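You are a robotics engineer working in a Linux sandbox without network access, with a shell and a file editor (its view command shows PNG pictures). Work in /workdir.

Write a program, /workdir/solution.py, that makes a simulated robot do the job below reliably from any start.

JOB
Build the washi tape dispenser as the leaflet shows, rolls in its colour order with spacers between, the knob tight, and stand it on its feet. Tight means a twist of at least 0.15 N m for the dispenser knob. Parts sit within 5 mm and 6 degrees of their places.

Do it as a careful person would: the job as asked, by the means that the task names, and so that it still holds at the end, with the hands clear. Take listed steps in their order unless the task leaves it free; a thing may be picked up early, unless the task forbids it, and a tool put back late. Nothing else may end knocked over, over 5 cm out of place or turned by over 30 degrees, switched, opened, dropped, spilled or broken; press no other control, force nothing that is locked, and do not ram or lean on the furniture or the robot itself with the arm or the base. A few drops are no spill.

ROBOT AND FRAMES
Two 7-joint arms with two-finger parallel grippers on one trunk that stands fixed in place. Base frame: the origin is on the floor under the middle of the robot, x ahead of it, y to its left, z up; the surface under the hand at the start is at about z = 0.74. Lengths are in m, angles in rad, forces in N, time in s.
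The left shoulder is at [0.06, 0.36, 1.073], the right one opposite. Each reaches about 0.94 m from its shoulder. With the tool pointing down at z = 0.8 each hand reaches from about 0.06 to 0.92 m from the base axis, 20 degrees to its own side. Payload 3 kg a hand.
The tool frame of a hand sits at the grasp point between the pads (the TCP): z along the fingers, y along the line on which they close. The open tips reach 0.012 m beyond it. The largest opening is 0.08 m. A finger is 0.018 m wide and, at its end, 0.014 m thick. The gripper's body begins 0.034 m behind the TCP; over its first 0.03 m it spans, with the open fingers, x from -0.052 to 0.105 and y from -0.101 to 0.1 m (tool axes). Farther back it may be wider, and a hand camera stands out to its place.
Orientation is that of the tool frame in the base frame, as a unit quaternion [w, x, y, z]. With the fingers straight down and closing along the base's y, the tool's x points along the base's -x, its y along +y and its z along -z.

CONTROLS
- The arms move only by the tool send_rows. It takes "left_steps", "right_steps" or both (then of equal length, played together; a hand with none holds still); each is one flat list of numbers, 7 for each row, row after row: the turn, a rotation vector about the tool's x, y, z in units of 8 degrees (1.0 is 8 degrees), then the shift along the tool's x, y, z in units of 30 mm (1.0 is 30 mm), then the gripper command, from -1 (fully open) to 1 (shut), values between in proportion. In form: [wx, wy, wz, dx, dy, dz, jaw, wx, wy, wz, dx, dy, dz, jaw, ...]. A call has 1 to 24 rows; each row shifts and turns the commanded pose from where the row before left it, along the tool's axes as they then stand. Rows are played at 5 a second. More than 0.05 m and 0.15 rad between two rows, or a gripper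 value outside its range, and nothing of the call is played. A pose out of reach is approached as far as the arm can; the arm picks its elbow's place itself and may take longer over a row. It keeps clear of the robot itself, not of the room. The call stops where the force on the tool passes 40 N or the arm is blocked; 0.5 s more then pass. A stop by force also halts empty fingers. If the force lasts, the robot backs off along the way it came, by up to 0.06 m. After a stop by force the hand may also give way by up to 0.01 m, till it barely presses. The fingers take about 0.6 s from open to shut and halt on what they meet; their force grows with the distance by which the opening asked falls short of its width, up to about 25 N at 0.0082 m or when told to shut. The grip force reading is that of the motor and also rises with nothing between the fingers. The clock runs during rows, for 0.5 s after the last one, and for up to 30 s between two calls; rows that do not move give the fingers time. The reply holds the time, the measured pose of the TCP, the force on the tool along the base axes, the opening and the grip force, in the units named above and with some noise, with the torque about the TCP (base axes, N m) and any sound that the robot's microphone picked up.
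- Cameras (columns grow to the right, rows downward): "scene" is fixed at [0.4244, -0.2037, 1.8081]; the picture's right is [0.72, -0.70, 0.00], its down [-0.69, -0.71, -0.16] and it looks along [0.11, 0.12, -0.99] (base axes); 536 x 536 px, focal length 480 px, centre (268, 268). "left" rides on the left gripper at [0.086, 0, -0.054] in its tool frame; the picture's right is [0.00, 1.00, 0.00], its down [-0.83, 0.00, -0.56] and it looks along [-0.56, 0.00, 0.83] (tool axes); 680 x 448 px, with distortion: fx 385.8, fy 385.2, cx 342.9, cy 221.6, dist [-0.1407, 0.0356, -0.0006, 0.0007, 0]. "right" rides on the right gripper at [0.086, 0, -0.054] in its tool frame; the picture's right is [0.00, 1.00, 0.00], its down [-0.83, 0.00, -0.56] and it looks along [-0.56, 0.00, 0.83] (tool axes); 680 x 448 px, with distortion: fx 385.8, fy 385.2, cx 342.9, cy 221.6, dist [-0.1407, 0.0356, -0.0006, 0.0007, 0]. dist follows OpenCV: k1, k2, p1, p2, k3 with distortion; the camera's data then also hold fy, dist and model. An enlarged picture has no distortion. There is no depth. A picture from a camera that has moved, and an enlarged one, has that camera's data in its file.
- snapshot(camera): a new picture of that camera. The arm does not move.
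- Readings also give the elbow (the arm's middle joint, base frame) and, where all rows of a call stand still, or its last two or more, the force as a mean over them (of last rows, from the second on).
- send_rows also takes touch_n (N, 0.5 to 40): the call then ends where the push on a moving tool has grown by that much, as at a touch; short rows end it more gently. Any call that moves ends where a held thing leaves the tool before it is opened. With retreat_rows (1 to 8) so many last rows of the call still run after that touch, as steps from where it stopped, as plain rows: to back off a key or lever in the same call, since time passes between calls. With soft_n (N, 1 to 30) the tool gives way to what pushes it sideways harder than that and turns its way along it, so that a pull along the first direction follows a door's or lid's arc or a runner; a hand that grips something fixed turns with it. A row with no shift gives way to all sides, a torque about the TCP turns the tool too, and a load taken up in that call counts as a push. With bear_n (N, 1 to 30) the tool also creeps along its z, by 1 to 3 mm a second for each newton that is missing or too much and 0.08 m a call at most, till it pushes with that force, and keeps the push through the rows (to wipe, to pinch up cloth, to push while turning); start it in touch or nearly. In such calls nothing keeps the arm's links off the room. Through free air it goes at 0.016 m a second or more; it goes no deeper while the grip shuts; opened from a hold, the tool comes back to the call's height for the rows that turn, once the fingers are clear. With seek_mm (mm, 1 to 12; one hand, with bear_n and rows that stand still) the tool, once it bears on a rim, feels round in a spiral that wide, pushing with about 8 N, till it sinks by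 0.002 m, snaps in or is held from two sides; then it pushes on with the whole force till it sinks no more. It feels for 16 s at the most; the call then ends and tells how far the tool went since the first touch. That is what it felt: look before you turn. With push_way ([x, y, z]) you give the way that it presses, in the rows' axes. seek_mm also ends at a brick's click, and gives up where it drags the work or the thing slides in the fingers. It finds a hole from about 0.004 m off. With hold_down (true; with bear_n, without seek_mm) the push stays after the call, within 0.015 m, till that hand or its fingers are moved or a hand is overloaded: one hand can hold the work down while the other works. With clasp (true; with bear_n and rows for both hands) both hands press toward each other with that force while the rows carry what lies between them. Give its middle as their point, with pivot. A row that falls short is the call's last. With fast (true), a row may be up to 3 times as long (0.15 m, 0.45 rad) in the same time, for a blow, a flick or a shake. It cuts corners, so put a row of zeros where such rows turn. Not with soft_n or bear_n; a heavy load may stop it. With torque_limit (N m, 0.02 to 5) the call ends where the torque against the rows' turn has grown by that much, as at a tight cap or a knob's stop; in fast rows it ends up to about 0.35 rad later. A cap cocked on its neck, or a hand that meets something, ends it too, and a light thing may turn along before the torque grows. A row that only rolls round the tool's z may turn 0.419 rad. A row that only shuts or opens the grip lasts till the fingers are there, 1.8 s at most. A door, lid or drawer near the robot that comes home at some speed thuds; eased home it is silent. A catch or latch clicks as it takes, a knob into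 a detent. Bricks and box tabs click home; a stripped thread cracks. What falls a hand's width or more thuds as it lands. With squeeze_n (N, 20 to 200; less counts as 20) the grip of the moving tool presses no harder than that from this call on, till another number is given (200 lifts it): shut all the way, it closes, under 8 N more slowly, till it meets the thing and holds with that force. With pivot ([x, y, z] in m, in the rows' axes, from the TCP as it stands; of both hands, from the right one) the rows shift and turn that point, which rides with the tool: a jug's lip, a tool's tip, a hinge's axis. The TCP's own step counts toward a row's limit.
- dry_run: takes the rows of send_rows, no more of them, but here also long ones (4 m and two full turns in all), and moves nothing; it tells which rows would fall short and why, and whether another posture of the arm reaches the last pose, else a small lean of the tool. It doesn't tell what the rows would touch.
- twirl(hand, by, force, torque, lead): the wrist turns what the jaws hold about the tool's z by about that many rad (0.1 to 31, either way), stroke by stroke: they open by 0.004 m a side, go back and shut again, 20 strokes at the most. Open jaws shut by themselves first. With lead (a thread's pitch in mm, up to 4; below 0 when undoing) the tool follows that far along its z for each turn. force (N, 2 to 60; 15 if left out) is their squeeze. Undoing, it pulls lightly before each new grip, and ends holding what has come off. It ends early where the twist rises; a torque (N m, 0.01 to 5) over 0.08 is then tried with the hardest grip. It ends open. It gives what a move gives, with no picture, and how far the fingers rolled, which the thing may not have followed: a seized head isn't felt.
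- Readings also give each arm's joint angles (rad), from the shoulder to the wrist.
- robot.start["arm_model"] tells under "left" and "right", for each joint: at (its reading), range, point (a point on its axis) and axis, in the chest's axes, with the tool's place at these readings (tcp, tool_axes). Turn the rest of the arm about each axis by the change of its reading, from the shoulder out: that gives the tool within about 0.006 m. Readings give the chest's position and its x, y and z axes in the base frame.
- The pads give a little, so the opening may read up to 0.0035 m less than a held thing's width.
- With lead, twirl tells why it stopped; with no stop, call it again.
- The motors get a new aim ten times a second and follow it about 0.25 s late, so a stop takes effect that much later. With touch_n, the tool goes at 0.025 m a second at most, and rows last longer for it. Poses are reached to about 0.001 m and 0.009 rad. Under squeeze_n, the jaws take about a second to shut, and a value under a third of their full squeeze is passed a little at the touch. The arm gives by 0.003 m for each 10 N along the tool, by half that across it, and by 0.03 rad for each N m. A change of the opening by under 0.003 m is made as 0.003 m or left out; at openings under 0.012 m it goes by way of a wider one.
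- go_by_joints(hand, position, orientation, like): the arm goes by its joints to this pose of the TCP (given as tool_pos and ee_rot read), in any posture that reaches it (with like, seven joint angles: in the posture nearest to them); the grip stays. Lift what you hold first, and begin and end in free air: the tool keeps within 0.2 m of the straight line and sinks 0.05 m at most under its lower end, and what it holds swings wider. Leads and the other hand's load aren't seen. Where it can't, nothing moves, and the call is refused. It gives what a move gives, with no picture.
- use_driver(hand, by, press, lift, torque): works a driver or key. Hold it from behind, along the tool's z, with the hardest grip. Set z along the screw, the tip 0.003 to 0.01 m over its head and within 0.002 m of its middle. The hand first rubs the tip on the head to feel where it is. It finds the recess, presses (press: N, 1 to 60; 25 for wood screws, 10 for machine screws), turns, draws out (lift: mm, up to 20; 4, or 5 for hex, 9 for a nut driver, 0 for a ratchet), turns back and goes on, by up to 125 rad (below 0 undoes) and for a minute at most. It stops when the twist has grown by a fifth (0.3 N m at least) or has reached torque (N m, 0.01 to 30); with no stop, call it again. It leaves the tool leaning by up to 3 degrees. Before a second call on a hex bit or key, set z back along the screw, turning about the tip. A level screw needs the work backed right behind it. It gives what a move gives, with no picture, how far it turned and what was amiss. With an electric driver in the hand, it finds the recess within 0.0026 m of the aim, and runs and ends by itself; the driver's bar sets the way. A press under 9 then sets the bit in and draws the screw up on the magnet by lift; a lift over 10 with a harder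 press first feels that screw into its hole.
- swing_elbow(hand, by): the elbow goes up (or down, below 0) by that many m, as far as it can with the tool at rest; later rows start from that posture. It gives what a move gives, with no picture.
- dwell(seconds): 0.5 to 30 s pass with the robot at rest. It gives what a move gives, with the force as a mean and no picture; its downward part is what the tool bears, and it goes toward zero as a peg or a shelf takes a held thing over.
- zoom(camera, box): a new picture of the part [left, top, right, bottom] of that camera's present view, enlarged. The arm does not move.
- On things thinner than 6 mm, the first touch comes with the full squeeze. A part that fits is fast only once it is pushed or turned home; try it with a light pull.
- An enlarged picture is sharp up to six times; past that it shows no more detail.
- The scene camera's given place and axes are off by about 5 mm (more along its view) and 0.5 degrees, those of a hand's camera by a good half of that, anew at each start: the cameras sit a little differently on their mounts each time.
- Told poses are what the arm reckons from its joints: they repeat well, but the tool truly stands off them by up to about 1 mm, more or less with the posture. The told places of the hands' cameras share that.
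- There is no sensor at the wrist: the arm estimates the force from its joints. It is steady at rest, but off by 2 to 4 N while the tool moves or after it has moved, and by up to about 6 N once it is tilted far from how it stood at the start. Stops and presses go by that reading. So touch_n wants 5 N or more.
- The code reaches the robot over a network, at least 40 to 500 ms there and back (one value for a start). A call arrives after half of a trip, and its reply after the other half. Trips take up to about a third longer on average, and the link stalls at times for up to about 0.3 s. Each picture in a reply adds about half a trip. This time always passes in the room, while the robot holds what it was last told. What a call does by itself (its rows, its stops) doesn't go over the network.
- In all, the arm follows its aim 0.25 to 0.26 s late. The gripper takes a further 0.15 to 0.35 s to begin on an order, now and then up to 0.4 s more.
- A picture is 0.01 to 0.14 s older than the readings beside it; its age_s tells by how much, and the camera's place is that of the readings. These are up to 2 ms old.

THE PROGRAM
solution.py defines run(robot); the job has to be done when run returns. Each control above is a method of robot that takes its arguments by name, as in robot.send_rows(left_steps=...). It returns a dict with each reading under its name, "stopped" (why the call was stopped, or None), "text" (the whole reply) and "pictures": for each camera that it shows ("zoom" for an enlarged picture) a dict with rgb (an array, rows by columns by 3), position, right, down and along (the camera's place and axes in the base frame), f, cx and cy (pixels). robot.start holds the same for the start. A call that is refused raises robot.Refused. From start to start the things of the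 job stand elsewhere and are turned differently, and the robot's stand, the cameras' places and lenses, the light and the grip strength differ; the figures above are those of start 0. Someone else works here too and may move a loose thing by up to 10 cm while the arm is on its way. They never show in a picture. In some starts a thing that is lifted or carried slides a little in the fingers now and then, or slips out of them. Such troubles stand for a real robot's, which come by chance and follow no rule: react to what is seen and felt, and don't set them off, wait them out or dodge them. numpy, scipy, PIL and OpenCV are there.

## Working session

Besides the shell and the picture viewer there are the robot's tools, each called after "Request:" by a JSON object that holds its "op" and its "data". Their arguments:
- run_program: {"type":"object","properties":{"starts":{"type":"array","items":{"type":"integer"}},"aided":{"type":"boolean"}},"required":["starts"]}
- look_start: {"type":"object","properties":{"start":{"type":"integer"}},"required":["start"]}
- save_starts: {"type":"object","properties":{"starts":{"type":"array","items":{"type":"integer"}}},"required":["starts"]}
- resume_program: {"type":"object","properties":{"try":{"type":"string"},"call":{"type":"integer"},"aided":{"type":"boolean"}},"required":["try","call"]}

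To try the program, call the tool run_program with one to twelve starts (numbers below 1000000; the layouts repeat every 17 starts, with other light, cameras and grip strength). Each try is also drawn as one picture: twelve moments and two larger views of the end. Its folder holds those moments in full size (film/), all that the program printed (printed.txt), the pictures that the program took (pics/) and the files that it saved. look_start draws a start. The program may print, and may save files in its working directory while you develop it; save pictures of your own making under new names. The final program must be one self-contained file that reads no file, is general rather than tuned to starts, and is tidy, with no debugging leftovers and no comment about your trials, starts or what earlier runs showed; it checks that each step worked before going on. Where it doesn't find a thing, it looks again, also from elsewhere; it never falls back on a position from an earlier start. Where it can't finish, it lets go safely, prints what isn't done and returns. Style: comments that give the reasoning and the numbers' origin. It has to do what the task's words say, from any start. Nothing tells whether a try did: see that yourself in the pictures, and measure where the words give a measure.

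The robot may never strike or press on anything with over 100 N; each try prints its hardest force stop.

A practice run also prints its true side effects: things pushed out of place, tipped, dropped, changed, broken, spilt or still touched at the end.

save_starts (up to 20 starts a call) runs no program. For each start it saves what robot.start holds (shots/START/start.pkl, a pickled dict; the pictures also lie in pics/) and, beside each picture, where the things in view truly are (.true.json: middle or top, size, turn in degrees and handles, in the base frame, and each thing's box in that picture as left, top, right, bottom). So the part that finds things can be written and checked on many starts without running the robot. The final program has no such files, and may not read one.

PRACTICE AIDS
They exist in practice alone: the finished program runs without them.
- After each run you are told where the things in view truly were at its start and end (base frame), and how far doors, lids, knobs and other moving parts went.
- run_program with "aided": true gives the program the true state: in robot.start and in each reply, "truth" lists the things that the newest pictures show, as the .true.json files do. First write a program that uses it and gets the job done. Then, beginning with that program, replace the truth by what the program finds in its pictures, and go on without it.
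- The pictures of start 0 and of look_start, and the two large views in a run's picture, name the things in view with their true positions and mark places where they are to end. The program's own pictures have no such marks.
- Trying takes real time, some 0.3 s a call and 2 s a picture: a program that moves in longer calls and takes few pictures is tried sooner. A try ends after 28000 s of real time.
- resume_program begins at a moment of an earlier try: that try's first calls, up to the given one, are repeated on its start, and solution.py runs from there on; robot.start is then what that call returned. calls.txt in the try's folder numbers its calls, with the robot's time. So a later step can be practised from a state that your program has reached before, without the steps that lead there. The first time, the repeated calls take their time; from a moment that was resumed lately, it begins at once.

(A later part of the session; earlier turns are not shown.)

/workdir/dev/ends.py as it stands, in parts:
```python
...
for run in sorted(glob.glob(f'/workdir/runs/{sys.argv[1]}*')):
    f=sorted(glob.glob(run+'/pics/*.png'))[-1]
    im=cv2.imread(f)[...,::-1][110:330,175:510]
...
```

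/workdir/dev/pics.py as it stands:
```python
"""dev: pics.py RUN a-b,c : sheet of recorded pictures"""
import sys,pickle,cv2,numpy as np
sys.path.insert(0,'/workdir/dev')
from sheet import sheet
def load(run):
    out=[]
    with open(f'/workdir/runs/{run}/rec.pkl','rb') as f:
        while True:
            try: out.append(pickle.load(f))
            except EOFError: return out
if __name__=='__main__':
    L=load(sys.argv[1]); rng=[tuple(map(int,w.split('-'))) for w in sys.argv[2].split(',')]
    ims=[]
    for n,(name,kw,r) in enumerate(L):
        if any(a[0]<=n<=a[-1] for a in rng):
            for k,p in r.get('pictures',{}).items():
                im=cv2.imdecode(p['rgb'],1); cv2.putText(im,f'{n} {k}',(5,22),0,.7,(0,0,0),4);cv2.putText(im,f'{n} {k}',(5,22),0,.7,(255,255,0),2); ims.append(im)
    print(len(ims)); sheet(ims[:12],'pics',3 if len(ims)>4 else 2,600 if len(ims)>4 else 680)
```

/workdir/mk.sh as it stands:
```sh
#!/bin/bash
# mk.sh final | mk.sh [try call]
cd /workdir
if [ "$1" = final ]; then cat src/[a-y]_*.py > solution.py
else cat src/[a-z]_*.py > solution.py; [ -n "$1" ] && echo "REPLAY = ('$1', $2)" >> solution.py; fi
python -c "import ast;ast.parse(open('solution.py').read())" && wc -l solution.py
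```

Request:
{"op": "run_program", "data": {"starts": [125,126,127,128,129,130,131,132,133,134,135,136]}}

```text
start 125: the program ran to its end; ended at 703 s after 347 calls; force stops 0; side effects: none; picture: runs/028_start125/film.png
truly, at the start (base frame, m): dispenser axle middle [0.612, -0.158, 0.808], turned 50.0 degrees; pink washi roll middle [0.6, 0.15, 0.751], turned -91.0 degrees; spacer disc middle [0.524, -0.291, 0.753], turned -89.0 degrees; orange washi roll middle [0.522, 0.232, 0.751], turned -91.0 degrees; spacer disc middle [0.526, -0.371, 0.753], turned -89.0 degrees; yellow washi roll middle [0.598, 0.07, 0.751], turned -91.0 degrees; spacer disc middle [0.528, -0.451, 0.753], turned -89.0 degrees; green washi roll middle [0.518, 0.072, 0.751], turned -91.0 degrees; spacer disc middle [0.604, -0.289, 0.753], turned -89.0 degrees; blue washi roll middle [0.602, 0.23, 0.751], turned -91.0 degrees; spacer disc middle [0.606, -0.369, 0.753], turned -89.0 degrees; purple washi roll middle [0.52, 0.152, 0.751], turned -91.0 degrees; tape rail middle [0.683, 0.198, 0.809], turned -91.0 degrees; dispenser side middle [0.688, -0.363, 0.756], turned -179.0 degrees; dispenser knob middle [0.681, 0.103, 0.753], turned -91.0 degrees; green spacer tray middle [0.608, -0.369, 0.746], turned -89.0 degrees
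truly, at the end (base frame, m): dispenser axle middle [0.596, -0.101, 0.768], turned -146.0 degrees; pink washi roll middle [0.649, -0.095, 0.769], turned -71.0 degrees; spacer disc middle [0.624, -0.104, 0.77], turned -70.0 degrees; orange washi roll middle [0.632, -0.101, 0.769], turned 110.0 degrees; spacer disc middle [0.59, -0.117, 0.77], turned -70.0 degrees; yellow washi roll middle [0.615, -0.108, 0.77], turned -72.0 degrees; spacer disc middle [0.573, -0.123, 0.77], turned -69.0 degrees; green washi roll middle [0.598, -0.114, 0.77], turned -71.0 degrees; spacer disc middle [0.64, -0.098, 0.769], turned -70.0 degrees; blue washi roll middle [0.581, -0.12, 0.77], turned -71.0 degrees; spacer disc middle [0.607, -0.111, 0.77], turned -70.0 degrees; purple washi roll middle [0.564, -0.126, 0.77], turned 136.0 degrees; tape rail middle [0.591, -0.07, 0.762], turned -73.0 degrees; dispenser side middle [0.547, -0.119, 0.769], turned 126.0 degrees; dispenser knob middle [0.538, -0.135, 0.771], turned 111.0 degrees; grey tape tray middle [0.602, 0.15, 0.757], turned -91.0 degrees

start 126: the program ran to its end; ended at 617 s after 351 calls; force stops 0; side effects: none; picture: runs/028_start126/film.png
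truly, at the start (base frame, m): dispenser axle middle [0.72, 0.031, 0.808], turned 158.0 degrees; pink washi roll middle [0.704, 0.26, 0.751], turned -84.0 degrees; spacer disc middle [0.606, -0.187, 0.753], turned -90.0 degrees; orange washi roll middle [0.617, 0.331, 0.751], turned -84.0 degrees; spacer disc middle [0.606, -0.267, 0.753], turned -90.0 degrees; yellow washi roll middle [0.713, 0.181, 0.751], turned -84.0 degrees; spacer disc middle [0.606, -0.347, 0.753], turned -90.0 degrees; green washi roll middle [0.633, 0.172, 0.751], turned -84.0 degrees; spacer disc middle [0.686, -0.187, 0.753], turned -90.0 degrees; blue washi roll middle [0.696, 0.34, 0.751], turned -84.0 degrees; spacer disc middle [0.686, -0.267, 0.753], turned -90.0 degrees; purple washi roll middle [0.625, 0.252, 0.751], turned -84.0 degrees; tape rail middle [0.781, 0.318, 0.809], turned -84.0 degrees; dispenser side middle [0.768, -0.262, 0.756], turned -180.0 degrees; dispenser knob middle [0.791, 0.224, 0.753], turned -84.0 degrees; green spacer tray middle [0.688, -0.267, 0.746], turned -90.0 degrees
truly, at the end (base frame, m): dispenser axle middle [0.67, 0.006, 0.768], turned -132.0 degrees; pink washi roll middle [0.72, 0.023, 0.769], turned 123.0 degrees; spacer disc middle [0.697, 0.009, 0.77], turned -58.0 degrees; orange washi roll middle [0.705, 0.013, 0.769], turned 122.0 degrees; spacer disc middle [0.667, -0.01, 0.77], turned -58.0 degrees; yellow washi roll middle [0.69, 0.004, 0.77], turned -59.0 degrees; spacer disc middle [0.652, -0.02, 0.77], turned -58.0 degrees; green washi roll middle [0.675, -0.006, 0.769], turned -59.0 degrees; spacer disc middle [0.713, 0.018, 0.769], turned -58.0 degrees; blue washi roll middle [0.659, -0.015, 0.77], turned -59.0 degrees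; spacer disc middle [0.682, -0.001, 0.77], turned -58.0 degrees; purple washi roll middle [0.644, -0.025, 0.77], turned 125.0 degrees; tape rail middle [0.658, 0.036, 0.762], turned -60.0 degrees; dispenser side middle [0.626, -0.022, 0.769], turned 137.0 degrees; dispenser knob middle [0.621, -0.039, 0.771], turned 123.0 degrees; green spacer tray middle [0.688, -0.267, 0.746], turned -90.0 degrees

start 127: the program ran to its end; ended at 590 s after 350 calls; force stops 0; side effects: none; picture: runs/028_start127/film.png
truly, at the start (base frame, m): dispenser axle middle [0.776, -0.058, 0.808], turned -32.0 degrees; pink washi roll middle [0.707, 0.215, 0.751], turned -92.0 degrees; spacer disc middle [0.617, -0.231, 0.753], turned -97.0 degrees; orange washi roll middle [0.63, 0.297, 0.751], turned -92.0 degrees; spacer disc middle [0.608, -0.311, 0.753], turned -97.0 degrees; yellow washi roll middle [0.705, 0.135, 0.751], turned -92.0 degrees; spacer disc middle [0.598, -0.39, 0.753], turned -97.0 degrees; green washi roll middle [0.625, 0.137, 0.751], turned -92.0 degrees; spacer disc middle [0.697, -0.241, 0.753], turned -97.0 degrees; blue washi roll middle [0.71, 0.295, 0.751], turned -92.0 degrees; spacer disc middle [0.687, -0.32, 0.753], turned -97.0 degrees; purple washi roll middle [0.627, 0.217, 0.751], turned -92.0 degrees; tape rail middle [0.791, 0.262, 0.809], turned -92.0 degrees; dispenser side middle [0.769, -0.325, 0.756], turned 173.0 degrees; dispenser knob middle [0.788, 0.167, 0.753], turned -92.0 degrees; grey tape tray middle [0.709, 0.215, 0.757], turned -92.0 degrees
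truly, at the end (base frame, m): dispenser axle middle [0.638, -0.039, 0.768], turned -20.0 degrees; pink washi roll middle [0.69, -0.029, 0.769], turned 115.0 degrees; spacer disc middle [0.682, -0.032, 0.769], turned -65.0 degrees; orange washi roll middle [0.674, -0.036, 0.769], turned -64.0 degrees; spacer disc middle [0.649, -0.048, 0.769], turned -65.0 degrees; yellow washi roll middle [0.658, -0.044, 0.769], turned -64.0 degrees; spacer disc middle [0.617, -0.063, 0.769], turned -65.0 degrees; green washi roll middle [0.641, -0.052, 0.769], turned -64.0 degrees; spacer disc middle [0.666, -0.04, 0.769], turned -65.0 degrees; blue washi roll middle [0.625, -0.059, 0.769], turned -64.0 degrees; spacer disc middle [0.633, -0.055, 0.769], turned -65.0 degrees; purple washi roll middle [0.609, -0.067, 0.769], turned 115.0 degrees; tape rail middle [0.63, -0.009, 0.761], turned -65.0 degrees; dispenser side middle [0.591, -0.062, 0.768], turned -16.0 degrees; dispenser knob middle [0.584, -0.079, 0.77], turned 115.0 degrees; green spacer tray middle [0.689, -0.32, 0.746], turned -97.0 degrees

start 128: the program ran to its end; ended at 644 s after 358 calls; force stops 0; side effects: none; picture: runs/028_start128/film.png
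truly, at the start (base frame, m): dispenser axle middle [0.703, -0.059, 0.808], turned 26.0 degrees; pink washi roll middle [0.717, 0.283, 0.751], turned -96.0 degrees; spacer disc middle [0.612, -0.198, 0.753], turned -91.0 degrees; orange washi roll middle [0.645, 0.371, 0.751], turned -96.0 degrees; spacer disc middle [0.61, -0.278, 0.753], turned -91.0 degrees; yellow washi roll middle [0.709, 0.204, 0.751], turned -96.0 degrees; spacer disc middle [0.608, -0.358, 0.753], turned -91.0 degrees; green washi roll middle [0.629, 0.212, 0.751], turned -96.0 degrees; spacer disc middle [0.692, -0.199, 0.753], turned -91.0 degrees; blue washi roll middle [0.725, 0.363, 0.751], turned -96.0 degrees; spacer disc middle [0.69, -0.279, 0.753], turned -91.0 degrees; purple washi roll middle [0.637, 0.291, 0.751], turned -96.0 degrees; tape rail middle [0.804, 0.325, 0.809], turned -96.0 degrees; dispenser side middle [0.772, -0.276, 0.756], turned 179.0 degrees; dispenser knob middle [0.794, 0.23, 0.753], turned -96.0 degrees; green spacer tray middle [0.692, -0.279, 0.746], turned -91.0 degrees
truly, at the end (base frame, m): dispenser axle middle [0.669, 0.009, 0.768], turned -85.0 degrees; pink washi roll middle [0.72, 0.024, 0.769], turned 120.0 degrees; spacer disc middle [0.697, 0.01, 0.769], turned -60.0 degrees; orange washi roll middle [0.705, 0.015, 0.769], turned 120.0 degrees; yellow washi roll middle [0.689, 0.006, 0.769], turned -61.0 degrees; green washi roll middle [0.673, -0.003, 0.769], turned 120.0 degrees; spacer disc middle [0.712, 0.019, 0.769], turned -60.0 degrees; spacer disc middle [0.681, 0.002, 0.769], turned -60.0 degrees; tape rail middle [0.659, 0.039, 0.762], turned -64.0 degrees; dispenser side middle [0.624, -0.017, 0.769], turned 123.0 degrees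; dispenser knob middle [0.618, -0.034, 0.77], turned 120.0 degrees; green spacer tray middle [0.692, -0.279, 0.746], turned -91.0 degrees; grey tape tray middle [0.719, 0.283, 0.757], turned -96.0 degrees

start 129: the program ran to its end; ended at 651 s after 357 calls; force stops 0; side effects: none; picture: runs/028_start129/film.png
truly, at the start (base frame, m): dispenser axle middle [0.808, -0.005, 0.808], turned 63.0 degrees; pink washi roll middle [0.752, 0.255, 0.751], turned -93.0 degrees; spacer disc middle [0.652, -0.196, 0.753], turned -90.0 degrees; orange washi roll middle [0.676, 0.339, 0.751], turned -93.0 degrees; spacer disc middle [0.652, -0.276, 0.753], turned -90.0 degrees; yellow washi roll middle [0.747, 0.175, 0.751], turned -93.0 degrees; spacer disc middle [0.652, -0.356, 0.753], turned -90.0 degrees; green washi roll middle [0.667, 0.179, 0.751], turned -93.0 degrees; spacer disc middle [0.732, -0.196, 0.753], turned -90.0 degrees; blue washi roll middle [0.756, 0.335, 0.751], turned -93.0 degrees; spacer disc middle [0.732, -0.276, 0.753], turned -90.0 degrees; purple washi roll middle [0.672, 0.259, 0.751], turned -93.0 degrees; tape rail middle [0.836, 0.3, 0.809], turned -93.0 degrees; dispenser side middle [0.814, -0.272, 0.756], turned 180.0 degrees; dispenser knob middle [0.831, 0.205, 0.753], turned -93.0 degrees; grey tape tray middle [0.754, 0.255, 0.757], turned -93.0 degrees
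truly, at the end (base frame, m): dispenser axle middle [0.684, -0.004, 0.768], turned -118.0 degrees; pink washi roll middle [0.735, 0.011, 0.769], turned 120.0 degrees; spacer disc middle [0.711, -0.003, 0.769], turned -60.0 degrees; orange washi roll middle [0.719, 0.002, 0.769], turned 120.0 degrees; spacer disc middle [0.727, 0.006, 0.769], turned -60.0 degrees; spacer disc middle [0.696, -0.011, 0.769], turned -60.0 degrees; tape rail middle [0.673, 0.026, 0.761], turned -61.0 degrees; dispenser side middle [0.638, -0.03, 0.768], turned 135.0 degrees; dispenser knob middle [0.633, -0.048, 0.77], turned 120.0 degrees; green spacer tray middle [0.734, -0.276, 0.746], turned -90.0 degrees; grey tape tray middle [0.754, 0.255, 0.757], turned -93.0 degrees

start 130: the program ran to its end; ended at 632 s after 350 calls; force stops 0; side effects: none; picture: runs/028_start130/film.png
truly, at the start (base frame, m): dispenser axle middle [0.721, 0.001, 0.808], turned 105.0 degrees; pink washi roll middle [0.765, 0.311, 0.751], turned -98.0 degrees; spacer disc middle [0.668, -0.145, 0.753], turned -90.0 degrees; orange washi roll middle [0.697, 0.401, 0.751], turned -98.0 degrees; spacer disc middle [0.668, -0.225, 0.753], turned -90.0 degrees; yellow washi roll middle [0.754, 0.232, 0.751], turned -98.0 degrees; spacer disc middle [0.668, -0.305, 0.753], turned -90.0 degrees; green washi roll middle [0.674, 0.243, 0.751], turned -98.0 degrees; spacer disc middle [0.748, -0.145, 0.753], turned -90.0 degrees; blue washi roll middle [0.776, 0.39, 0.751], turned -98.0 degrees; spacer disc middle [0.748, -0.225, 0.753], turned -90.0 degrees; purple washi roll middle [0.686, 0.322, 0.751], turned -98.0 degrees; tape rail middle [0.853, 0.349, 0.809], turned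 -98.0 degrees; dispenser side middle [0.83, -0.22, 0.756], turned -180.0 degrees; dispenser knob middle [0.84, 0.255, 0.753], turned -98.0 degrees; green spacer tray middle [0.75, -0.225, 0.746], turned -90.0 degrees
truly, at the end (base frame, m): dispenser axle middle [0.692, 0.055, 0.768], turned -113.0 degrees; pink washi roll middle [0.741, 0.074, 0.769], turned 124.0 degrees; spacer disc middle [0.719, 0.058, 0.769], turned -56.0 degrees; orange washi roll middle [0.727, 0.063, 0.769], turned 124.0 degrees; spacer disc middle [0.689, 0.038, 0.769], turned -56.0 degrees; yellow washi roll middle [0.712, 0.053, 0.769], turned 124.0 degrees; spacer disc middle [0.674, 0.028, 0.77], turned -56.0 degrees; green washi roll middle [0.697, 0.043, 0.769], turned 124.0 degrees; spacer disc middle [0.734, 0.068, 0.769], turned -56.0 degrees; blue washi roll middle [0.682, 0.033, 0.769], turned -56.0 degrees; spacer disc middle [0.704, 0.048, 0.769], turned -56.0 degrees; purple washi roll middle [0.667, 0.023, 0.77], turned 124.0 degrees; tape rail middle [0.679, 0.084, 0.761], turned -56.0 degrees; dispenser side middle [0.648, 0.026, 0.768], turned -115.0 degrees; dispenser knob middle [0.644, 0.008, 0.77], turned 124.0 degrees; grey tape tray middle [0.767, 0.311, 0.757], turned -98.0 degrees

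start 131: the program ran to its end; ended at 805 s after 372 calls; force stops 0; side effects: none; picture: runs/028_start131/film.png
truly, at the start (base frame, m): dispenser axle middle [0.771, -0.148, 0.808], turned 169.0 degrees; pink washi roll middle [0.689, 0.171, 0.751], turned -93.0 degrees; spacer disc middle [0.618, -0.295, 0.753], turned -90.0 degrees; orange washi roll middle [0.614, 0.255, 0.751], turned -93.0 degrees; spacer disc middle [0.618, -0.375, 0.753], turned -90.0 degrees; yellow washi roll middle [0.685, 0.091, 0.751], turned -93.0 degrees; spacer disc middle [0.618, -0.455, 0.753], turned -90.0 degrees; green washi roll middle [0.605, 0.095, 0.751], turned -93.0 degrees; spacer disc middle [0.698, -0.295, 0.753], turned -90.0 degrees; blue washi roll middle [0.693, 0.251, 0.751], turned -93.0 degrees; spacer disc middle [0.698, -0.375, 0.753], turned -90.0 degrees; purple washi roll middle [0.609, 0.175, 0.751], turned -93.0 degrees; tape rail middle [0.774, 0.217, 0.809], turned -93.0 degrees; dispenser side middle [0.78, -0.37, 0.756], turned 180.0 degrees; dispenser knob middle [0.769, 0.122, 0.753], turned -93.0 degrees; green spacer tray middle [0.7, -0.375, 0.746], turned -90.0 degrees
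truly, at the end (base frame, m): dispenser axle middle [0.638, -0.093, 0.768], turned -68.0 degrees; pink washi roll middle [0.69, -0.085, 0.769], turned 112.0 degrees; spacer disc middle [0.682, -0.089, 0.769], turned -68.0 degrees; orange washi roll middle [0.674, -0.092, 0.769], turned -68.0 degrees; spacer disc middle [0.649, -0.102, 0.769], turned -68.0 degrees; yellow washi roll middle [0.657, -0.099, 0.769], turned -68.0 degrees; spacer disc middle [0.615, -0.116, 0.769], turned -68.0 degrees; green washi roll middle [0.64, -0.106, 0.769], turned -68.0 degrees; spacer disc middle [0.665, -0.096, 0.769], turned -68.0 degrees; blue washi roll middle [0.624, -0.113, 0.769], turned -68.0 degrees; spacer disc middle [0.632, -0.109, 0.769], turned -68.0 degrees; purple washi roll middle [0.607, -0.12, 0.769], turned 112.0 degrees; tape rail middle [0.631, -0.062, 0.762], turned -67.0 degrees; dispenser side middle [0.589, -0.114, 0.768], turned 113.0 degrees; dispenser knob middle [0.582, -0.13, 0.77], turned 112.0 degrees; green spacer tray middle [0.7, -0.375, 0.746], turned -90.0 degrees
Trying again to fit the rail: the arm was stopped on its way.
Trying again to fit the rail: the part has slipped out of the fingers.

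start 132: the program ran to its end; ended at 590 s after 335 calls; force stops 0; side effects: none; picture: runs/028_start132/film.png
truly, at the start (base frame, m): dispenser axle middle [0.759, 0.097, 0.808], turned -128.0 degrees; pink washi roll middle [0.763, 0.364, 0.751], turned -103.0 degrees; spacer disc middle [0.652, -0.096, 0.753], turned -88.0 degrees; orange washi roll middle [0.704, 0.46, 0.751], turned -103.0 degrees; spacer disc middle [0.655, -0.176, 0.753], turned -88.0 degrees; yellow washi roll middle [0.745, 0.286, 0.751], turned -103.0 degrees; spacer disc middle [0.657, -0.256, 0.753], turned -88.0 degrees; green washi roll middle [0.667, 0.304, 0.751], turned -103.0 degrees; spacer disc middle [0.732, -0.093, 0.753], turned -88.0 degrees; blue washi roll middle [0.782, 0.442, 0.751], turned -103.0 degrees; spacer disc middle [0.735, -0.173, 0.753], turned -88.0 degrees; purple washi roll middle [0.686, 0.382, 0.751], turned -103.0 degrees; tape rail middle [0.855, 0.394, 0.809], turned -103.0 degrees; dispenser side middle [0.816, -0.166, 0.756], turned -178.0 degrees; dispenser knob middle [0.833, 0.301, 0.753], turned -103.0 degrees; grey tape tray middle [0.765, 0.363, 0.757], turned -103.0 degrees
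truly, at the end (base frame, m): dispenser axle middle [0.677, 0.106, 0.768], turned 108.0 degrees; pink washi roll middle [0.726, 0.127, 0.77], turned 127.0 degrees; spacer disc middle [0.704, 0.11, 0.77], turned -52.0 degrees; orange washi roll middle [0.711, 0.116, 0.77], turned 127.0 degrees; spacer disc middle [0.676, 0.089, 0.769], turned -53.0 degrees; yellow washi roll middle [0.697, 0.105, 0.769], turned 127.0 degrees; spacer disc middle [0.661, 0.078, 0.769], turned -53.0 degrees; green washi roll middle [0.683, 0.094, 0.769], turned 127.0 degrees; spacer disc middle [0.719, 0.121, 0.769], turned -52.0 degrees; blue washi roll middle [0.669, 0.083, 0.769], turned -52.0 degrees; spacer disc middle [0.69, 0.1, 0.769], turned -53.0 degrees; purple washi roll middle [0.654, 0.072, 0.769], turned 127.0 degrees; tape rail middle [0.663, 0.134, 0.761], turned 125.0 degrees; dispenser side middle [0.636, 0.073, 0.768], turned 3.0 degrees; dispenser knob middle [0.632, 0.056, 0.77], turned 127.0 degrees; grey tape tray middle [0.765, 0.363, 0.757], turned -103.0 degrees

start 133: the program ran to its end; ended at 712 s after 378 calls; force stops 0; side effects: none; picture: runs/028_start133/film.png
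truly, at the start (base frame, m): dispenser axle middle [0.838, -0.109, 0.808], turned -24.0 degrees; pink washi roll middle [0.735, 0.236, 0.751], turned -95.0 degrees; spacer disc middle [0.671, -0.248, 0.753], turned -91.0 degrees; orange washi roll middle [0.662, 0.322, 0.751], turned -95.0 degrees; spacer disc middle [0.67, -0.328, 0.753], turned -91.0 degrees; yellow washi roll middle [0.729, 0.156, 0.751], turned -95.0 degrees; spacer disc middle [0.668, -0.408, 0.753], turned -91.0 degrees; green washi roll middle [0.649, 0.163, 0.751], turned -95.0 degrees; spacer disc middle [0.751, -0.25, 0.753], turned -91.0 degrees; blue washi roll middle [0.742, 0.316, 0.751], turned -95.0 degrees; spacer disc middle [0.75, -0.33, 0.753], turned -91.0 degrees; purple washi roll middle [0.656, 0.243, 0.751], turned -95.0 degrees; tape rail middle [0.821, 0.279, 0.809], turned -95.0 degrees; dispenser side middle [0.832, -0.326, 0.756], turned 179.0 degrees; dispenser knob middle [0.813, 0.184, 0.753], turned -95.0 degrees; green spacer tray middle [0.752, -0.33, 0.746], turned -91.0 degrees
truly, at the end (base frame, m): dispenser axle middle [0.68, -0.038, 0.768], turned -139.0 degrees; pink washi roll middle [0.732, -0.026, 0.769], turned 119.0 degrees; spacer disc middle [0.724, -0.03, 0.769], turned -63.0 degrees; orange washi roll middle [0.716, -0.034, 0.77], turned -64.0 degrees; spacer disc middle [0.692, -0.047, 0.77], turned -62.0 degrees; yellow washi roll middle [0.7, -0.042, 0.77], turned -64.0 degrees; spacer disc middle [0.66, -0.063, 0.77], turned -62.0 degrees; green washi roll middle [0.684, -0.051, 0.77], turned -65.0 degrees; spacer disc middle [0.708, -0.038, 0.77], turned -63.0 degrees; blue washi roll middle [0.668, -0.059, 0.77], turned -64.0 degrees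; spacer disc middle [0.676, -0.055, 0.77], turned -62.0 degrees; purple washi roll middle [0.652, -0.067, 0.77], turned 119.0 degrees; tape rail middle [0.67, -0.008, 0.762], turned -66.0 degrees; dispenser side middle [0.633, -0.062, 0.769], turned 138.0 degrees; dispenser knob middle [0.628, -0.08, 0.771], turned 118.0 degrees; green spacer tray middle [0.752, -0.33, 0.746], turned -91.0 degrees

start 134: the program ran to its end; ended at 632 s after 356 calls; force stops 0; side effects: none; picture: runs/028_start134/film.png
truly, at the start (base frame, m): dispenser axle middle [0.735, 0.135, 0.808], turned 148.0 degrees; pink washi roll middle [0.767, 0.371, 0.751], turned -92.0 degrees; spacer disc middle [0.714, -0.087, 0.753], turned -93.0 degrees; orange washi roll middle [0.691, 0.454, 0.751], turned -92.0 degrees; spacer disc middle [0.71, -0.167, 0.753], turned -93.0 degrees; yellow washi roll middle [0.764, 0.291, 0.751], turned -92.0 degrees; spacer disc middle [0.706, -0.247, 0.753], turned -93.0 degrees; green washi roll middle [0.684, 0.294, 0.751], turned -92.0 degrees; spacer disc middle [0.794, -0.091, 0.753], turned -93.0 degrees; blue washi roll middle [0.771, 0.451, 0.751], turned -92.0 degrees; spacer disc middle [0.79, -0.171, 0.753], turned -93.0 degrees; purple washi roll middle [0.687, 0.374, 0.751], turned -92.0 degrees; tape rail middle [0.851, 0.418, 0.809], turned -92.0 degrees; dispenser side middle [0.872, -0.17, 0.756], turned 177.0 degrees; dispenser knob middle [0.848, 0.323, 0.753], turned -92.0 degrees
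truly, at the end (base frame, m): dispenser axle middle [0.718, 0.106, 0.768], turned 129.0 degrees; pink washi roll middle [0.766, 0.128, 0.77], turned 129.0 degrees; spacer disc middle [0.759, 0.122, 0.77], turned -51.0 degrees; orange washi roll middle [0.752, 0.117, 0.769], turned -51.0 degrees; spacer disc middle [0.731, 0.1, 0.77], turned -51.0 degrees; yellow washi roll middle [0.738, 0.106, 0.77], turned -51.0 degrees; spacer disc middle [0.703, 0.077, 0.769], turned -51.0 degrees; green washi roll middle [0.724, 0.094, 0.769], turned -51.0 degrees; spacer disc middle [0.745, 0.111, 0.769], turned -51.0 degrees; blue washi roll middle [0.71, 0.083, 0.77], turned -51.0 degrees; spacer disc middle [0.717, 0.089, 0.769], turned -51.0 degrees; purple washi roll middle [0.696, 0.072, 0.769], turned 129.0 degrees; tape rail middle [0.702, 0.134, 0.761], turned -46.0 degrees; dispenser side middle [0.676, 0.073, 0.768], turned -50.0 degrees; dispenser knob middle [0.674, 0.054, 0.77], turned 129.0 degrees; grey tape tray middle [0.769, 0.371, 0.757], turned -92.0 degrees
Trying again to fit the orange roll: the fingers did not get hold of the part.

start 135: the program ran to its end; ended at 943 s after 439 calls; force stops 0; side effects: none; picture: runs/028_start135/film.png
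truly, at the start (base frame, m): dispenser axle middle [0.712, 0.131, 0.808], turned -6.0 degrees; pink washi roll middle [0.657, 0.368, 0.751], turned -83.0 degrees; spacer disc middle [0.566, -0.082, 0.753], turned -91.0 degrees; orange washi roll middle [0.568, 0.437, 0.751], turned -83.0 degrees; spacer disc middle [0.565, -0.162, 0.753], turned -91.0 degrees; yellow washi roll middle [0.667, 0.288, 0.751], turned -83.0 degrees; spacer disc middle [0.563, -0.242, 0.753], turned -91.0 degrees; green washi roll middle [0.588, 0.278, 0.751], turned -83.0 degrees; spacer disc middle [0.646, -0.083, 0.753], turned -91.0 degrees; blue washi roll middle [0.647, 0.447, 0.751], turned -83.0 degrees; spacer disc middle [0.645, -0.163, 0.753], turned -91.0 degrees; purple washi roll middle [0.578, 0.357, 0.751], turned -83.0 degrees; tape rail middle [0.732, 0.427, 0.809], turned -83.0 degrees; dispenser side middle [0.727, -0.16, 0.756], turned 179.0 degrees; dispenser knob middle [0.744, 0.333, 0.753], turned -83.0 degrees; green spacer tray middle [0.647, -0.163, 0.746], turned -91.0 degrees
truly, at the end (base frame, m): dispenser axle middle [0.601, 0.104, 0.768], turned -121.0 degrees; pink washi roll middle [0.65, 0.123, 0.769], turned 125.0 degrees; spacer disc middle [0.643, 0.118, 0.769], turned -56.0 degrees; orange washi roll middle [0.636, 0.112, 0.769], turned 125.0 degrees; spacer disc middle [0.613, 0.097, 0.77], turned -55.0 degrees; yellow washi roll middle [0.621, 0.102, 0.769], turned -56.0 degrees; spacer disc middle [0.584, 0.077, 0.77], turned -56.0 degrees; green washi roll middle [0.606, 0.092, 0.77], turned -57.0 degrees; spacer disc middle [0.628, 0.107, 0.77], turned -56.0 degrees; blue washi roll middle [0.591, 0.082, 0.769], turned -56.0 degrees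; spacer disc middle [0.599, 0.087, 0.77], turned -55.0 degrees; purple washi roll middle [0.576, 0.071, 0.77], turned 125.0 degrees; tape rail middle [0.587, 0.133, 0.761], turned -57.0 degrees; dispenser side middle [0.557, 0.074, 0.768], turned 156.0 degrees; dispenser knob middle [0.554, 0.056, 0.77], turned 125.0 degrees; green spacer tray middle [0.647, -0.163, 0.746], turned -91.0 degrees
Trying again to tighten the knob: the knob does not come tight.

start 136: the program ran to its end; ended at 700 s after 370 calls; force stops 0; side effects: none; picture: runs/028_start136/film.png
truly, at the start (base frame, m): dispenser axle middle [0.788, -0.09, 0.808], turned -53.0 degrees; pink washi roll middle [0.731, 0.186, 0.751], turned -95.0 degrees; spacer disc middle [0.613, -0.286, 0.753], turned -90.0 degrees; orange washi roll middle [0.659, 0.273, 0.751], turned -95.0 degrees; spacer disc middle [0.612, -0.366, 0.753], turned -90.0 degrees; yellow washi roll middle [0.724, 0.106, 0.751], turned -95.0 degrees; spacer disc middle [0.612, -0.446, 0.753], turned -90.0 degrees; green washi roll middle [0.645, 0.114, 0.751], turned -95.0 degrees; spacer disc middle [0.693, -0.287, 0.753], turned -90.0 degrees; blue washi roll middle [0.738, 0.266, 0.751], turned -95.0 degrees; spacer disc middle [0.692, -0.367, 0.753], turned -90.0 degrees; purple washi roll middle [0.652, 0.193, 0.751], turned -95.0 degrees; tape rail middle [0.818, 0.229, 0.809], turned -95.0 degrees; dispenser side middle [0.774, -0.362, 0.756], turned 180.0 degrees; dispenser knob middle [0.809, 0.134, 0.753], turned -95.0 degrees; grey tape tray middle [0.733, 0.186, 0.757], turned -95.0 degrees
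truly, at the end (base frame, m): dispenser axle middle [0.652, -0.076, 0.768], turned -139.0 degrees; pink washi roll middle [0.704, -0.066, 0.769], turned 115.0 degrees; spacer disc middle [0.679, -0.077, 0.769], turned -66.0 degrees; orange washi roll middle [0.688, -0.073, 0.769], turned -66.0 degrees; yellow washi roll middle [0.671, -0.081, 0.769], turned -66.0 degrees; green washi roll middle [0.655, -0.088, 0.769], turned -132.0 degrees; spacer disc middle [0.696, -0.069, 0.769], turned -66.0 degrees; spacer disc middle [0.663, -0.084, 0.77], turned -65.0 degrees; tape rail middle [0.644, -0.045, 0.762], turned -69.0 degrees; dispenser side middle [0.604, -0.098, 0.769], turned 129.0 degrees; dispenser knob middle [0.597, -0.115, 0.771], turned 115.0 degrees; green spacer tray middle [0.694, -0.367, 0.746], turned -90.0 degrees; grey tape tray middle [0.733, 0.186, 0.757], turned -95.0 degrees
```

```bash
cd /workdir; ls runs/028_start135 runs/028_start135/pics | head -30; sed -n 255,275p runs/028_start135/calls.txt | cut -c1-250; python - <<'EOF'
import glob,cv2,numpy as np
ims=[]
for r in sorted(glob.glob('/workdir/runs/028_start1*')):
    p=sorted(glob.glob(r+'/pics/*.png'))[-1]
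    im=cv2.imread(p); h,w=im.shape[:2]
    im=cv2.resize(im[h//2-112:h//2+112,w//2-170:w//2+170],(400,263)); cv2.putText(im,r[-3:],(3,20),0,.7,(255,0,0),2); ims.append(im)
cv2.imwrite('/workdir/view/ends.png',np.vstack([np.hstack(ims[i:i+4]) for i in range(0,12,4)]))
EOF
```

```text
runs/028_start135:
calls.txt
film
film.png
pics
printed.txt
solution.py

runs/028_start135/pics:
000_left.json
000_left.png
000_right.json
000_right.png
000_scene.json
000_scene.png
004_left.json
004_left.png
006_left.json
006_left.png
009_left.json
009_left.png
011_left.json
011_left.png
014_left.json
014_left.png
016_left.json
016_left.png
019_left.json
019_left.png
023_right.json
255 532.8 s send_rows
256 534.5 s send_rows
257 535.0 s snapshot
258 541.1 s send_rows
259 544.4 s send_rows
260 546.6 s send_rows
261 548.3 s send_rows
262 551.8 s send_rows
263 553.0 s send_rows
264 554.6 s send_rows
265 555.1 s snapshot
266 561.5 s send_rows
267 564.7 s send_rows
268 566.9 s send_rows
269 568.5 s send_rows
270 572.0 s send_rows
271 573.2 s send_rows
272 574.7 s send_rows
273 575.2 s snapshot
274 581.5 s send_rows
275 584.8 s send_rows
```

View /workdir/view/ends.png

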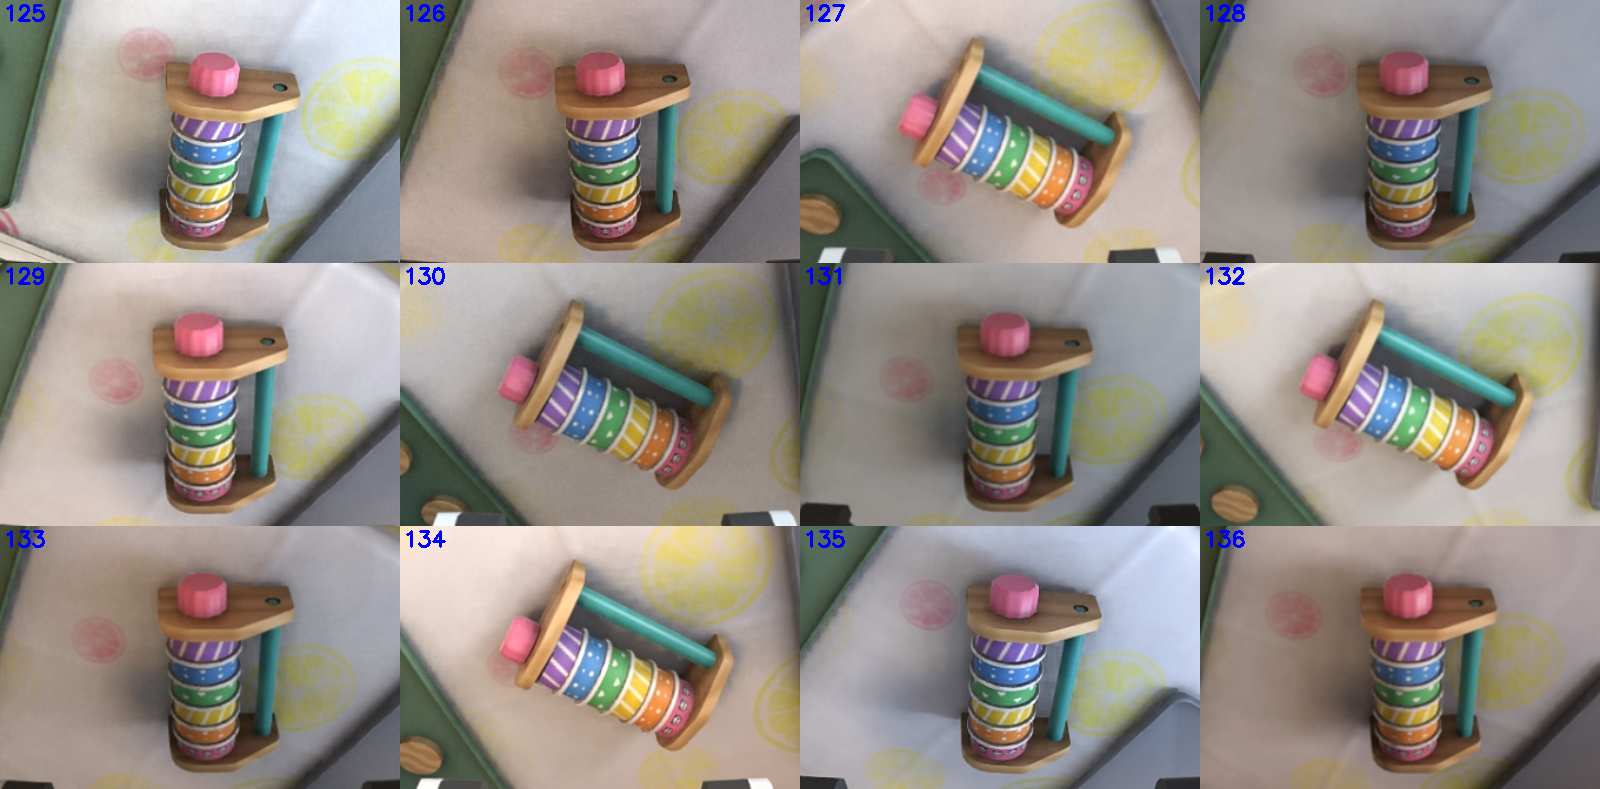

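```bash
cd /workdir && awk '{printf "%s:%s:%s ", $1, $2, substr($4,1,4)} $4=="snapshot"{print ""}' runs/028_start135/calls.txt | tail -32; cat runs/028_start135/pics/265_left.json; echo; cat dev/strokes.py; python dev/strokes.py 026_start120 026_start121 026_start122 026_start123 026_start124 | grep -v 280deg;  grep -h "stroke" runs/026_start1*/log.txt | grep "0.628" | cut -c1-120
```

```text
214:450.8:zoom 215:451.7:zoom 216:454.2:send 217:454.7:zoom 218:456.3:send 219:459.7:send 220:461.4:send 221:463.1:send 222:463.7:zoom 223:467.2:send 224:471.4:send 225:471.8:snap 
226:473.6:send 227:475.6:send 228:477.4:send 229:481.7:send 230:482.2:snap 
231:483.9:zoom 232:485.9:send 233:486.4:zoom 234:488.0:send 235:490.2:send 236:491.9:send 237:494.3:send 238:494.8:zoom 239:496.4:send 240:496.9:snap 
241:499.8:send 242:501.7:send 243:504.7:send 244:506.3:send 245:508.0:send 246:511.6:send 247:512.8:send 248:514.4:send 249:514.9:snap 
250:521.0:send 251:524.2:send 252:526.3:send 253:528.1:send 254:531.6:send 255:532.8:send 256:534.5:send 257:535.0:snap 
258:541.1:send 259:544.4:send 260:546.6:send 261:548.3:send 262:551.8:send 263:553.0:send 264:554.6:send 265:555.1:snap 
266:561.5:send 267:564.7:send 268:566.9:send 269:568.5:send 270:572.0:send 271:573.2:send 272:574.7:send 273:575.2:snap 
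274:581.5:send 275:584.8:send 276:586.9:send 277:588.5:send 278:592.0:send 279:593.1:send 280:594.9:send 281:595.5:snap 
282:601.7:send 283:604.9:send 284:606.9:send 285:608.5:send 286:611.9:send 287:613.2:send 288:614.8:send 289:615.3:snap 
290:621.5:send 291:624.7:send 292:626.8:send 293:628.4:send 294:631.9:send 295:633.0:send 296:634.7:send 297:635.2:snap 
298:641.5:send 299:644.7:send 300:646.9:send 301:648.6:send 302:652.0:send 303:653.3:send 304:655.0:send 305:655.5:snap 
306:661.0:send 307:663.2:send 308:665.2:send 309:668.6:send 310:669.8:send 311:671.4:send 312:671.9:snap 
313:674.4:send 314:676.1:send 315:678.3:send 316:681.9:send 317:683.9:send 318:686.3:send 319:686.8:snap 
320:689.3:send 321:690.9:send 322:693.0:send 323:696.4:send 324:698.5:send 325:701.0:send 326:701.4:snap 
327:703.9:send 328:706.0:send 329:707.8:send 330:711.2:send 331:713.2:send 332:715.6:send 333:716.2:snap 
334:718.7:send 335:720.9:send 336:722.7:send 337:726.2:send 338:728.1:send 339:730.5:send 340:731.0:snap 
341:733.5:send 342:735.7:send 343:737.5:send 344:741.0:send 345:743.0:send 346:745.4:send 347:745.9:snap 
348:748.3:send 349:750.5:send 350:752.4:send 351:755.7:send 352:757.8:send 353:760.2:send 354:760.7:snap 
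355:763.1:send 356:765.3:send 357:767.1:send 358:770.5:send 359:772.4:send 360:774.8:send 361:775.4:snap 
362:777.7:send 363:779.4:send 364:781.2:send 365:784.7:send 366:786.8:send 367:789.1:send 368:789.7:snap 
369:792.1:send 370:794.2:send 371:796.1:send 372:799.5:send 373:801.6:send 374:804.0:send 375:804.5:snap 
376:806.5:send 377:810.2:send 378:810.7:snap 
379:813.1:send 380:815.3:send 381:818.4:send 382:820.2:send 383:821.8:send 384:825.3:send 385:826.5:send 386:828.1:send 387:828.6:snap 
388:834.2:send 389:836.3:send 390:838.3:send 391:839.8:send 392:841.0:send 393:842.4:send 394:843.0:snap 
395:844.5:send 396:846.2:send 397:848.2:send 398:851.6:send 399:853.6:send 400:855.9:send 401:856.4:snap 
402:858.9:send 403:861.0:send 404:863.0:send 405:864.4:send 406:866.4:send 407:868.8:send 408:869.3:snap 
409:871.1:send 410:872.8:send 411:874.6:send 412:878.0:send 413:880.0:send 414:882.4:send 415:883.0:snap 
416:887.1:send 417:887.5:snap 
418:890.8:send 419:892.8:send 420:894.9:send 421:897.0:send 422:898.3:send 423:899.7:send 424:901.7:send 425:902.2:snap 
426:905.3:send 427:905.8:snap 
428:912.3:send 429:914.9:send 430:917.0:send 431:922.8:send 432:924.4:send 433:925.9:send 434:928.3:send 435:934.2:send 436:935.9:send 437:938.6:send 438:939.1:snap 
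439:943.1:send 
"""dev: strokes.py RUN... : one line for each turning stroke"""
import sys,numpy as np
sys.path.insert(0,'/workdir/dev')
from pics import load
for run in sys.argv[1:]:
    L=load(run); print(run)
    for n,(name,kw,r) in enumerate(L):
        st=np.array(kw.get('left_steps',[])).reshape(-1,7)
        if len(st)==12 and st[-1,6]==1 and abs(st[:,3:6]).sum()==0 and st[0,2]>0:
            k=n-1
            while 'squeeze_n' not in L[k][1]: k-=1
            z=[f"{L[j][2]['left_tool_pos'][2]*1e3:.1f}/{L[j][2]['left_ft_force'][2]:.0f}" for j in range(k,n+1)]
            j=n
            while j<len(L)-1 and L[j][0]=='send_rows': j+=1
            t={t['name'].split()[-1]:t for t in L[j][2].get('truth') or []}
            print(' ',n,f"{st[:,2].sum()*8:.0f}deg grip {r['left_finger_force']}",' '.join(z),'Mz',r['left_moment'][2],'|',*(f"{w} {t[w]['yaw']}" for w in('axle','side','knob') if w in t),'z',t['knob']['centre'][2] if 'knob' in t else '')
026_start120
  330 36deg grip 24.2 885.6/0 884.2/33 878.1/17 Mz 0.11 | z 
  337 36deg grip 24.4 885.2/-0 884.0/28 878.0/15 Mz 0.2 | z 
  344 36deg grip 24.2 885.1/-0 884.1/27 883.9/24 Mz 0.26 | z 
026_start121
  326 36deg grip 42.4 884.6/-0 884.9/25 884.4/23 Mz 0.31 | z 
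026_start122
  334 36deg grip 28.8 884.5/-1 884.2/23 883.9/22 Mz 0.14 | z 
026_start123
  331 36deg grip 35.5 884.6/0 884.6/26 884.7/21 Mz 0.13 | z 
026_start124
  346 36deg grip 40.9 884.6/-3 884.4/19 884.1/19 Mz 0.16 | z 
[328 t=571 w=2192] stroke (24, 0.6283185307179586) (np.float64(0.3547694427760151), 20.3) q7 -0.855 [699.1   0.5 740. ] 
[371 t=725 w=2620] stroke (24, 0.6283185307179586) (np.float64(0.3981712245186735), 22.099999999999998) q7 -0.85 [648.3 
[315 t=528 w=2057] stroke (24, 0.6283185307179586) (np.float64(0.393929190951944), 21.6) q7 -0.815 [670.7  42.9 740. ] y
[333 t=571 w=2355] stroke (24, 0.6283185307179586) (np.float64(0.35176744512818336), 19.400000000000002) q7 -0.824 [649.
[340 t=581 w=2467] stroke (23, 0.6283185307179586) (np.float64(0.5897639049747592), 20.7) q7 -0.822 [651.3 -18.1 740. ] 
[334 t=560 w=2132] stroke (24, 0.6283185307179586) (np.float64(0.3730582580421853), 22.9) q7 -0.822 [689.4  62.3 740. ] 
[317 t=586 w=2309] stroke (24, 0.6283185307179586) (np.float64(0.3603211533437003), 18.9) q7 -0.702 [607.8 101.7 740. ] 
[324 t=599 w=2424] stroke (23, 0.6283185307179586) (np.float64(0.531640534265506), 26.1) q7 -0.707 [607.7 101.6 740. ] y
[326 t=568 w=2399] stroke (24, 0.6283185307179586) (np.float64(0.36016253234539874), 19.8) q7 -0.86 [662.1 -50.1 740. ] 
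[333 t=579 w=2533] stroke (23, 0.6283185307179586) (np.float64(0.614683825807417), 20.7) q7 -0.86 [671.6 -50.3 740. ] ya
[333 t=628 w=2681] stroke (24, 0.6283185307179586) (np.float64(0.14761746690363475), 0) q7 -0.559 [565.   69.9 740. ] ya
[340 t=641 w=2795] stroke (23, 0.6283185307179586) (np.float64(0.3943166341942064), 0) q7 -0.557 [572.8  70.  740. ] yaw
[347 t=654 w=2919] stroke (21, 0.6283185307179586) (np.float64(0.5820136975616599), 24.5) q7 -0.559 [575.3  69.8 740. ] 
[329 t=592 w=2386] stroke (24, 0.6283185307179586) (np.float64(0.387851070893487), 23.599999999999998) q7 -0.764 [609.8 
[337 t=605 w=2418] stroke (24, 0.6283185307179586) (np.float64(0.4157467824555239), 22.900000000000002) q7 -0.805 [623.9
[334 t=639 w=2468] stroke (24, 0.6283185307179586) (np.float64(0.42115932443539483), 20.8) q7 -0.759 [668.9   5.7 740. ]
[349 t=585 w=2248] stroke (24, 0.6283185307179586) (np.float64(0.439761138067861), 22.099999999999998) q7 -0.857 [707.6 cat: runs/028_start135/pics/265_left.json: No such file or directory
```

```bash
cd /workdir && ./mk.sh >/dev/null && echo "SKIP_RINGS=True" >> solution.py
```

```text
(no output)
```

Request:
{"op": "run_program", "data": {"starts": [135], "aided": true}}

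```text
start 135: the program ran to its end; ended at 469 s after 213 calls; force stops 0; side effects: none; picture: runs/029_start135/film.png
truly, at the start (base frame, m): dispenser axle middle [0.712, 0.131, 0.808], turned -6.0 degrees; pink washi roll middle [0.657, 0.368, 0.751], turned -83.0 degrees; spacer disc middle [0.566, -0.082, 0.753], turned -91.0 degrees; orange washi roll middle [0.568, 0.437, 0.751], turned -83.0 degrees; spacer disc middle [0.565, -0.162, 0.753], turned -91.0 degrees; yellow washi roll middle [0.667, 0.288, 0.751], turned -83.0 degrees; spacer disc middle [0.563, -0.242, 0.753], turned -91.0 degrees; green washi roll middle [0.588, 0.278, 0.751], turned -83.0 degrees; spacer disc middle [0.646, -0.083, 0.753], turned -91.0 degrees; blue washi roll middle [0.647, 0.447, 0.751], turned -83.0 degrees; spacer disc middle [0.645, -0.163, 0.753], turned -91.0 degrees; purple washi roll middle [0.578, 0.357, 0.751], turned -83.0 degrees; tape rail middle [0.732, 0.427, 0.809], turned -83.0 degrees; dispenser side middle [0.727, -0.16, 0.756], turned 179.0 degrees; dispenser knob middle [0.744, 0.333, 0.753], turned -83.0 degrees; green spacer tray middle [0.647, -0.163, 0.746], turned -91.0 degrees
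truly, at the end (base frame, m): dispenser axle middle [0.601, 0.104, 0.768], turned -58.0 degrees; pink washi roll middle [0.657, 0.368, 0.751], turned -83.0 degrees; spacer disc middle [0.566, -0.082, 0.753], turned -91.0 degrees; orange washi roll middle [0.568, 0.437, 0.751], turned -83.0 degrees; spacer disc middle [0.565, -0.162, 0.753], turned -91.0 degrees; yellow washi roll middle [0.667, 0.288, 0.751], turned -83.0 degrees; spacer disc middle [0.563, -0.242, 0.753], turned -91.0 degrees; green washi roll middle [0.588, 0.278, 0.751], turned -83.0 degrees; spacer disc middle [0.646, -0.083, 0.753], turned -91.0 degrees; spacer disc middle [0.645, -0.163, 0.753], turned -91.0 degrees; purple washi roll middle [0.578, 0.358, 0.751], turned -83.0 degrees; tape rail middle [0.587, 0.133, 0.761], turned -55.0 degrees; dispenser side middle [0.557, 0.074, 0.768], turned -74.0 degrees; dispenser knob middle [0.554, 0.055, 0.77], turned 125.0 degrees; green spacer tray middle [0.647, -0.163, 0.746], turned -91.0 degrees; grey tape tray middle [0.659, 0.368, 0.757], turned -83.0 degrees
[0 t=0] wall 23:52:24
[213 t=469] end wall 00:06:32
```

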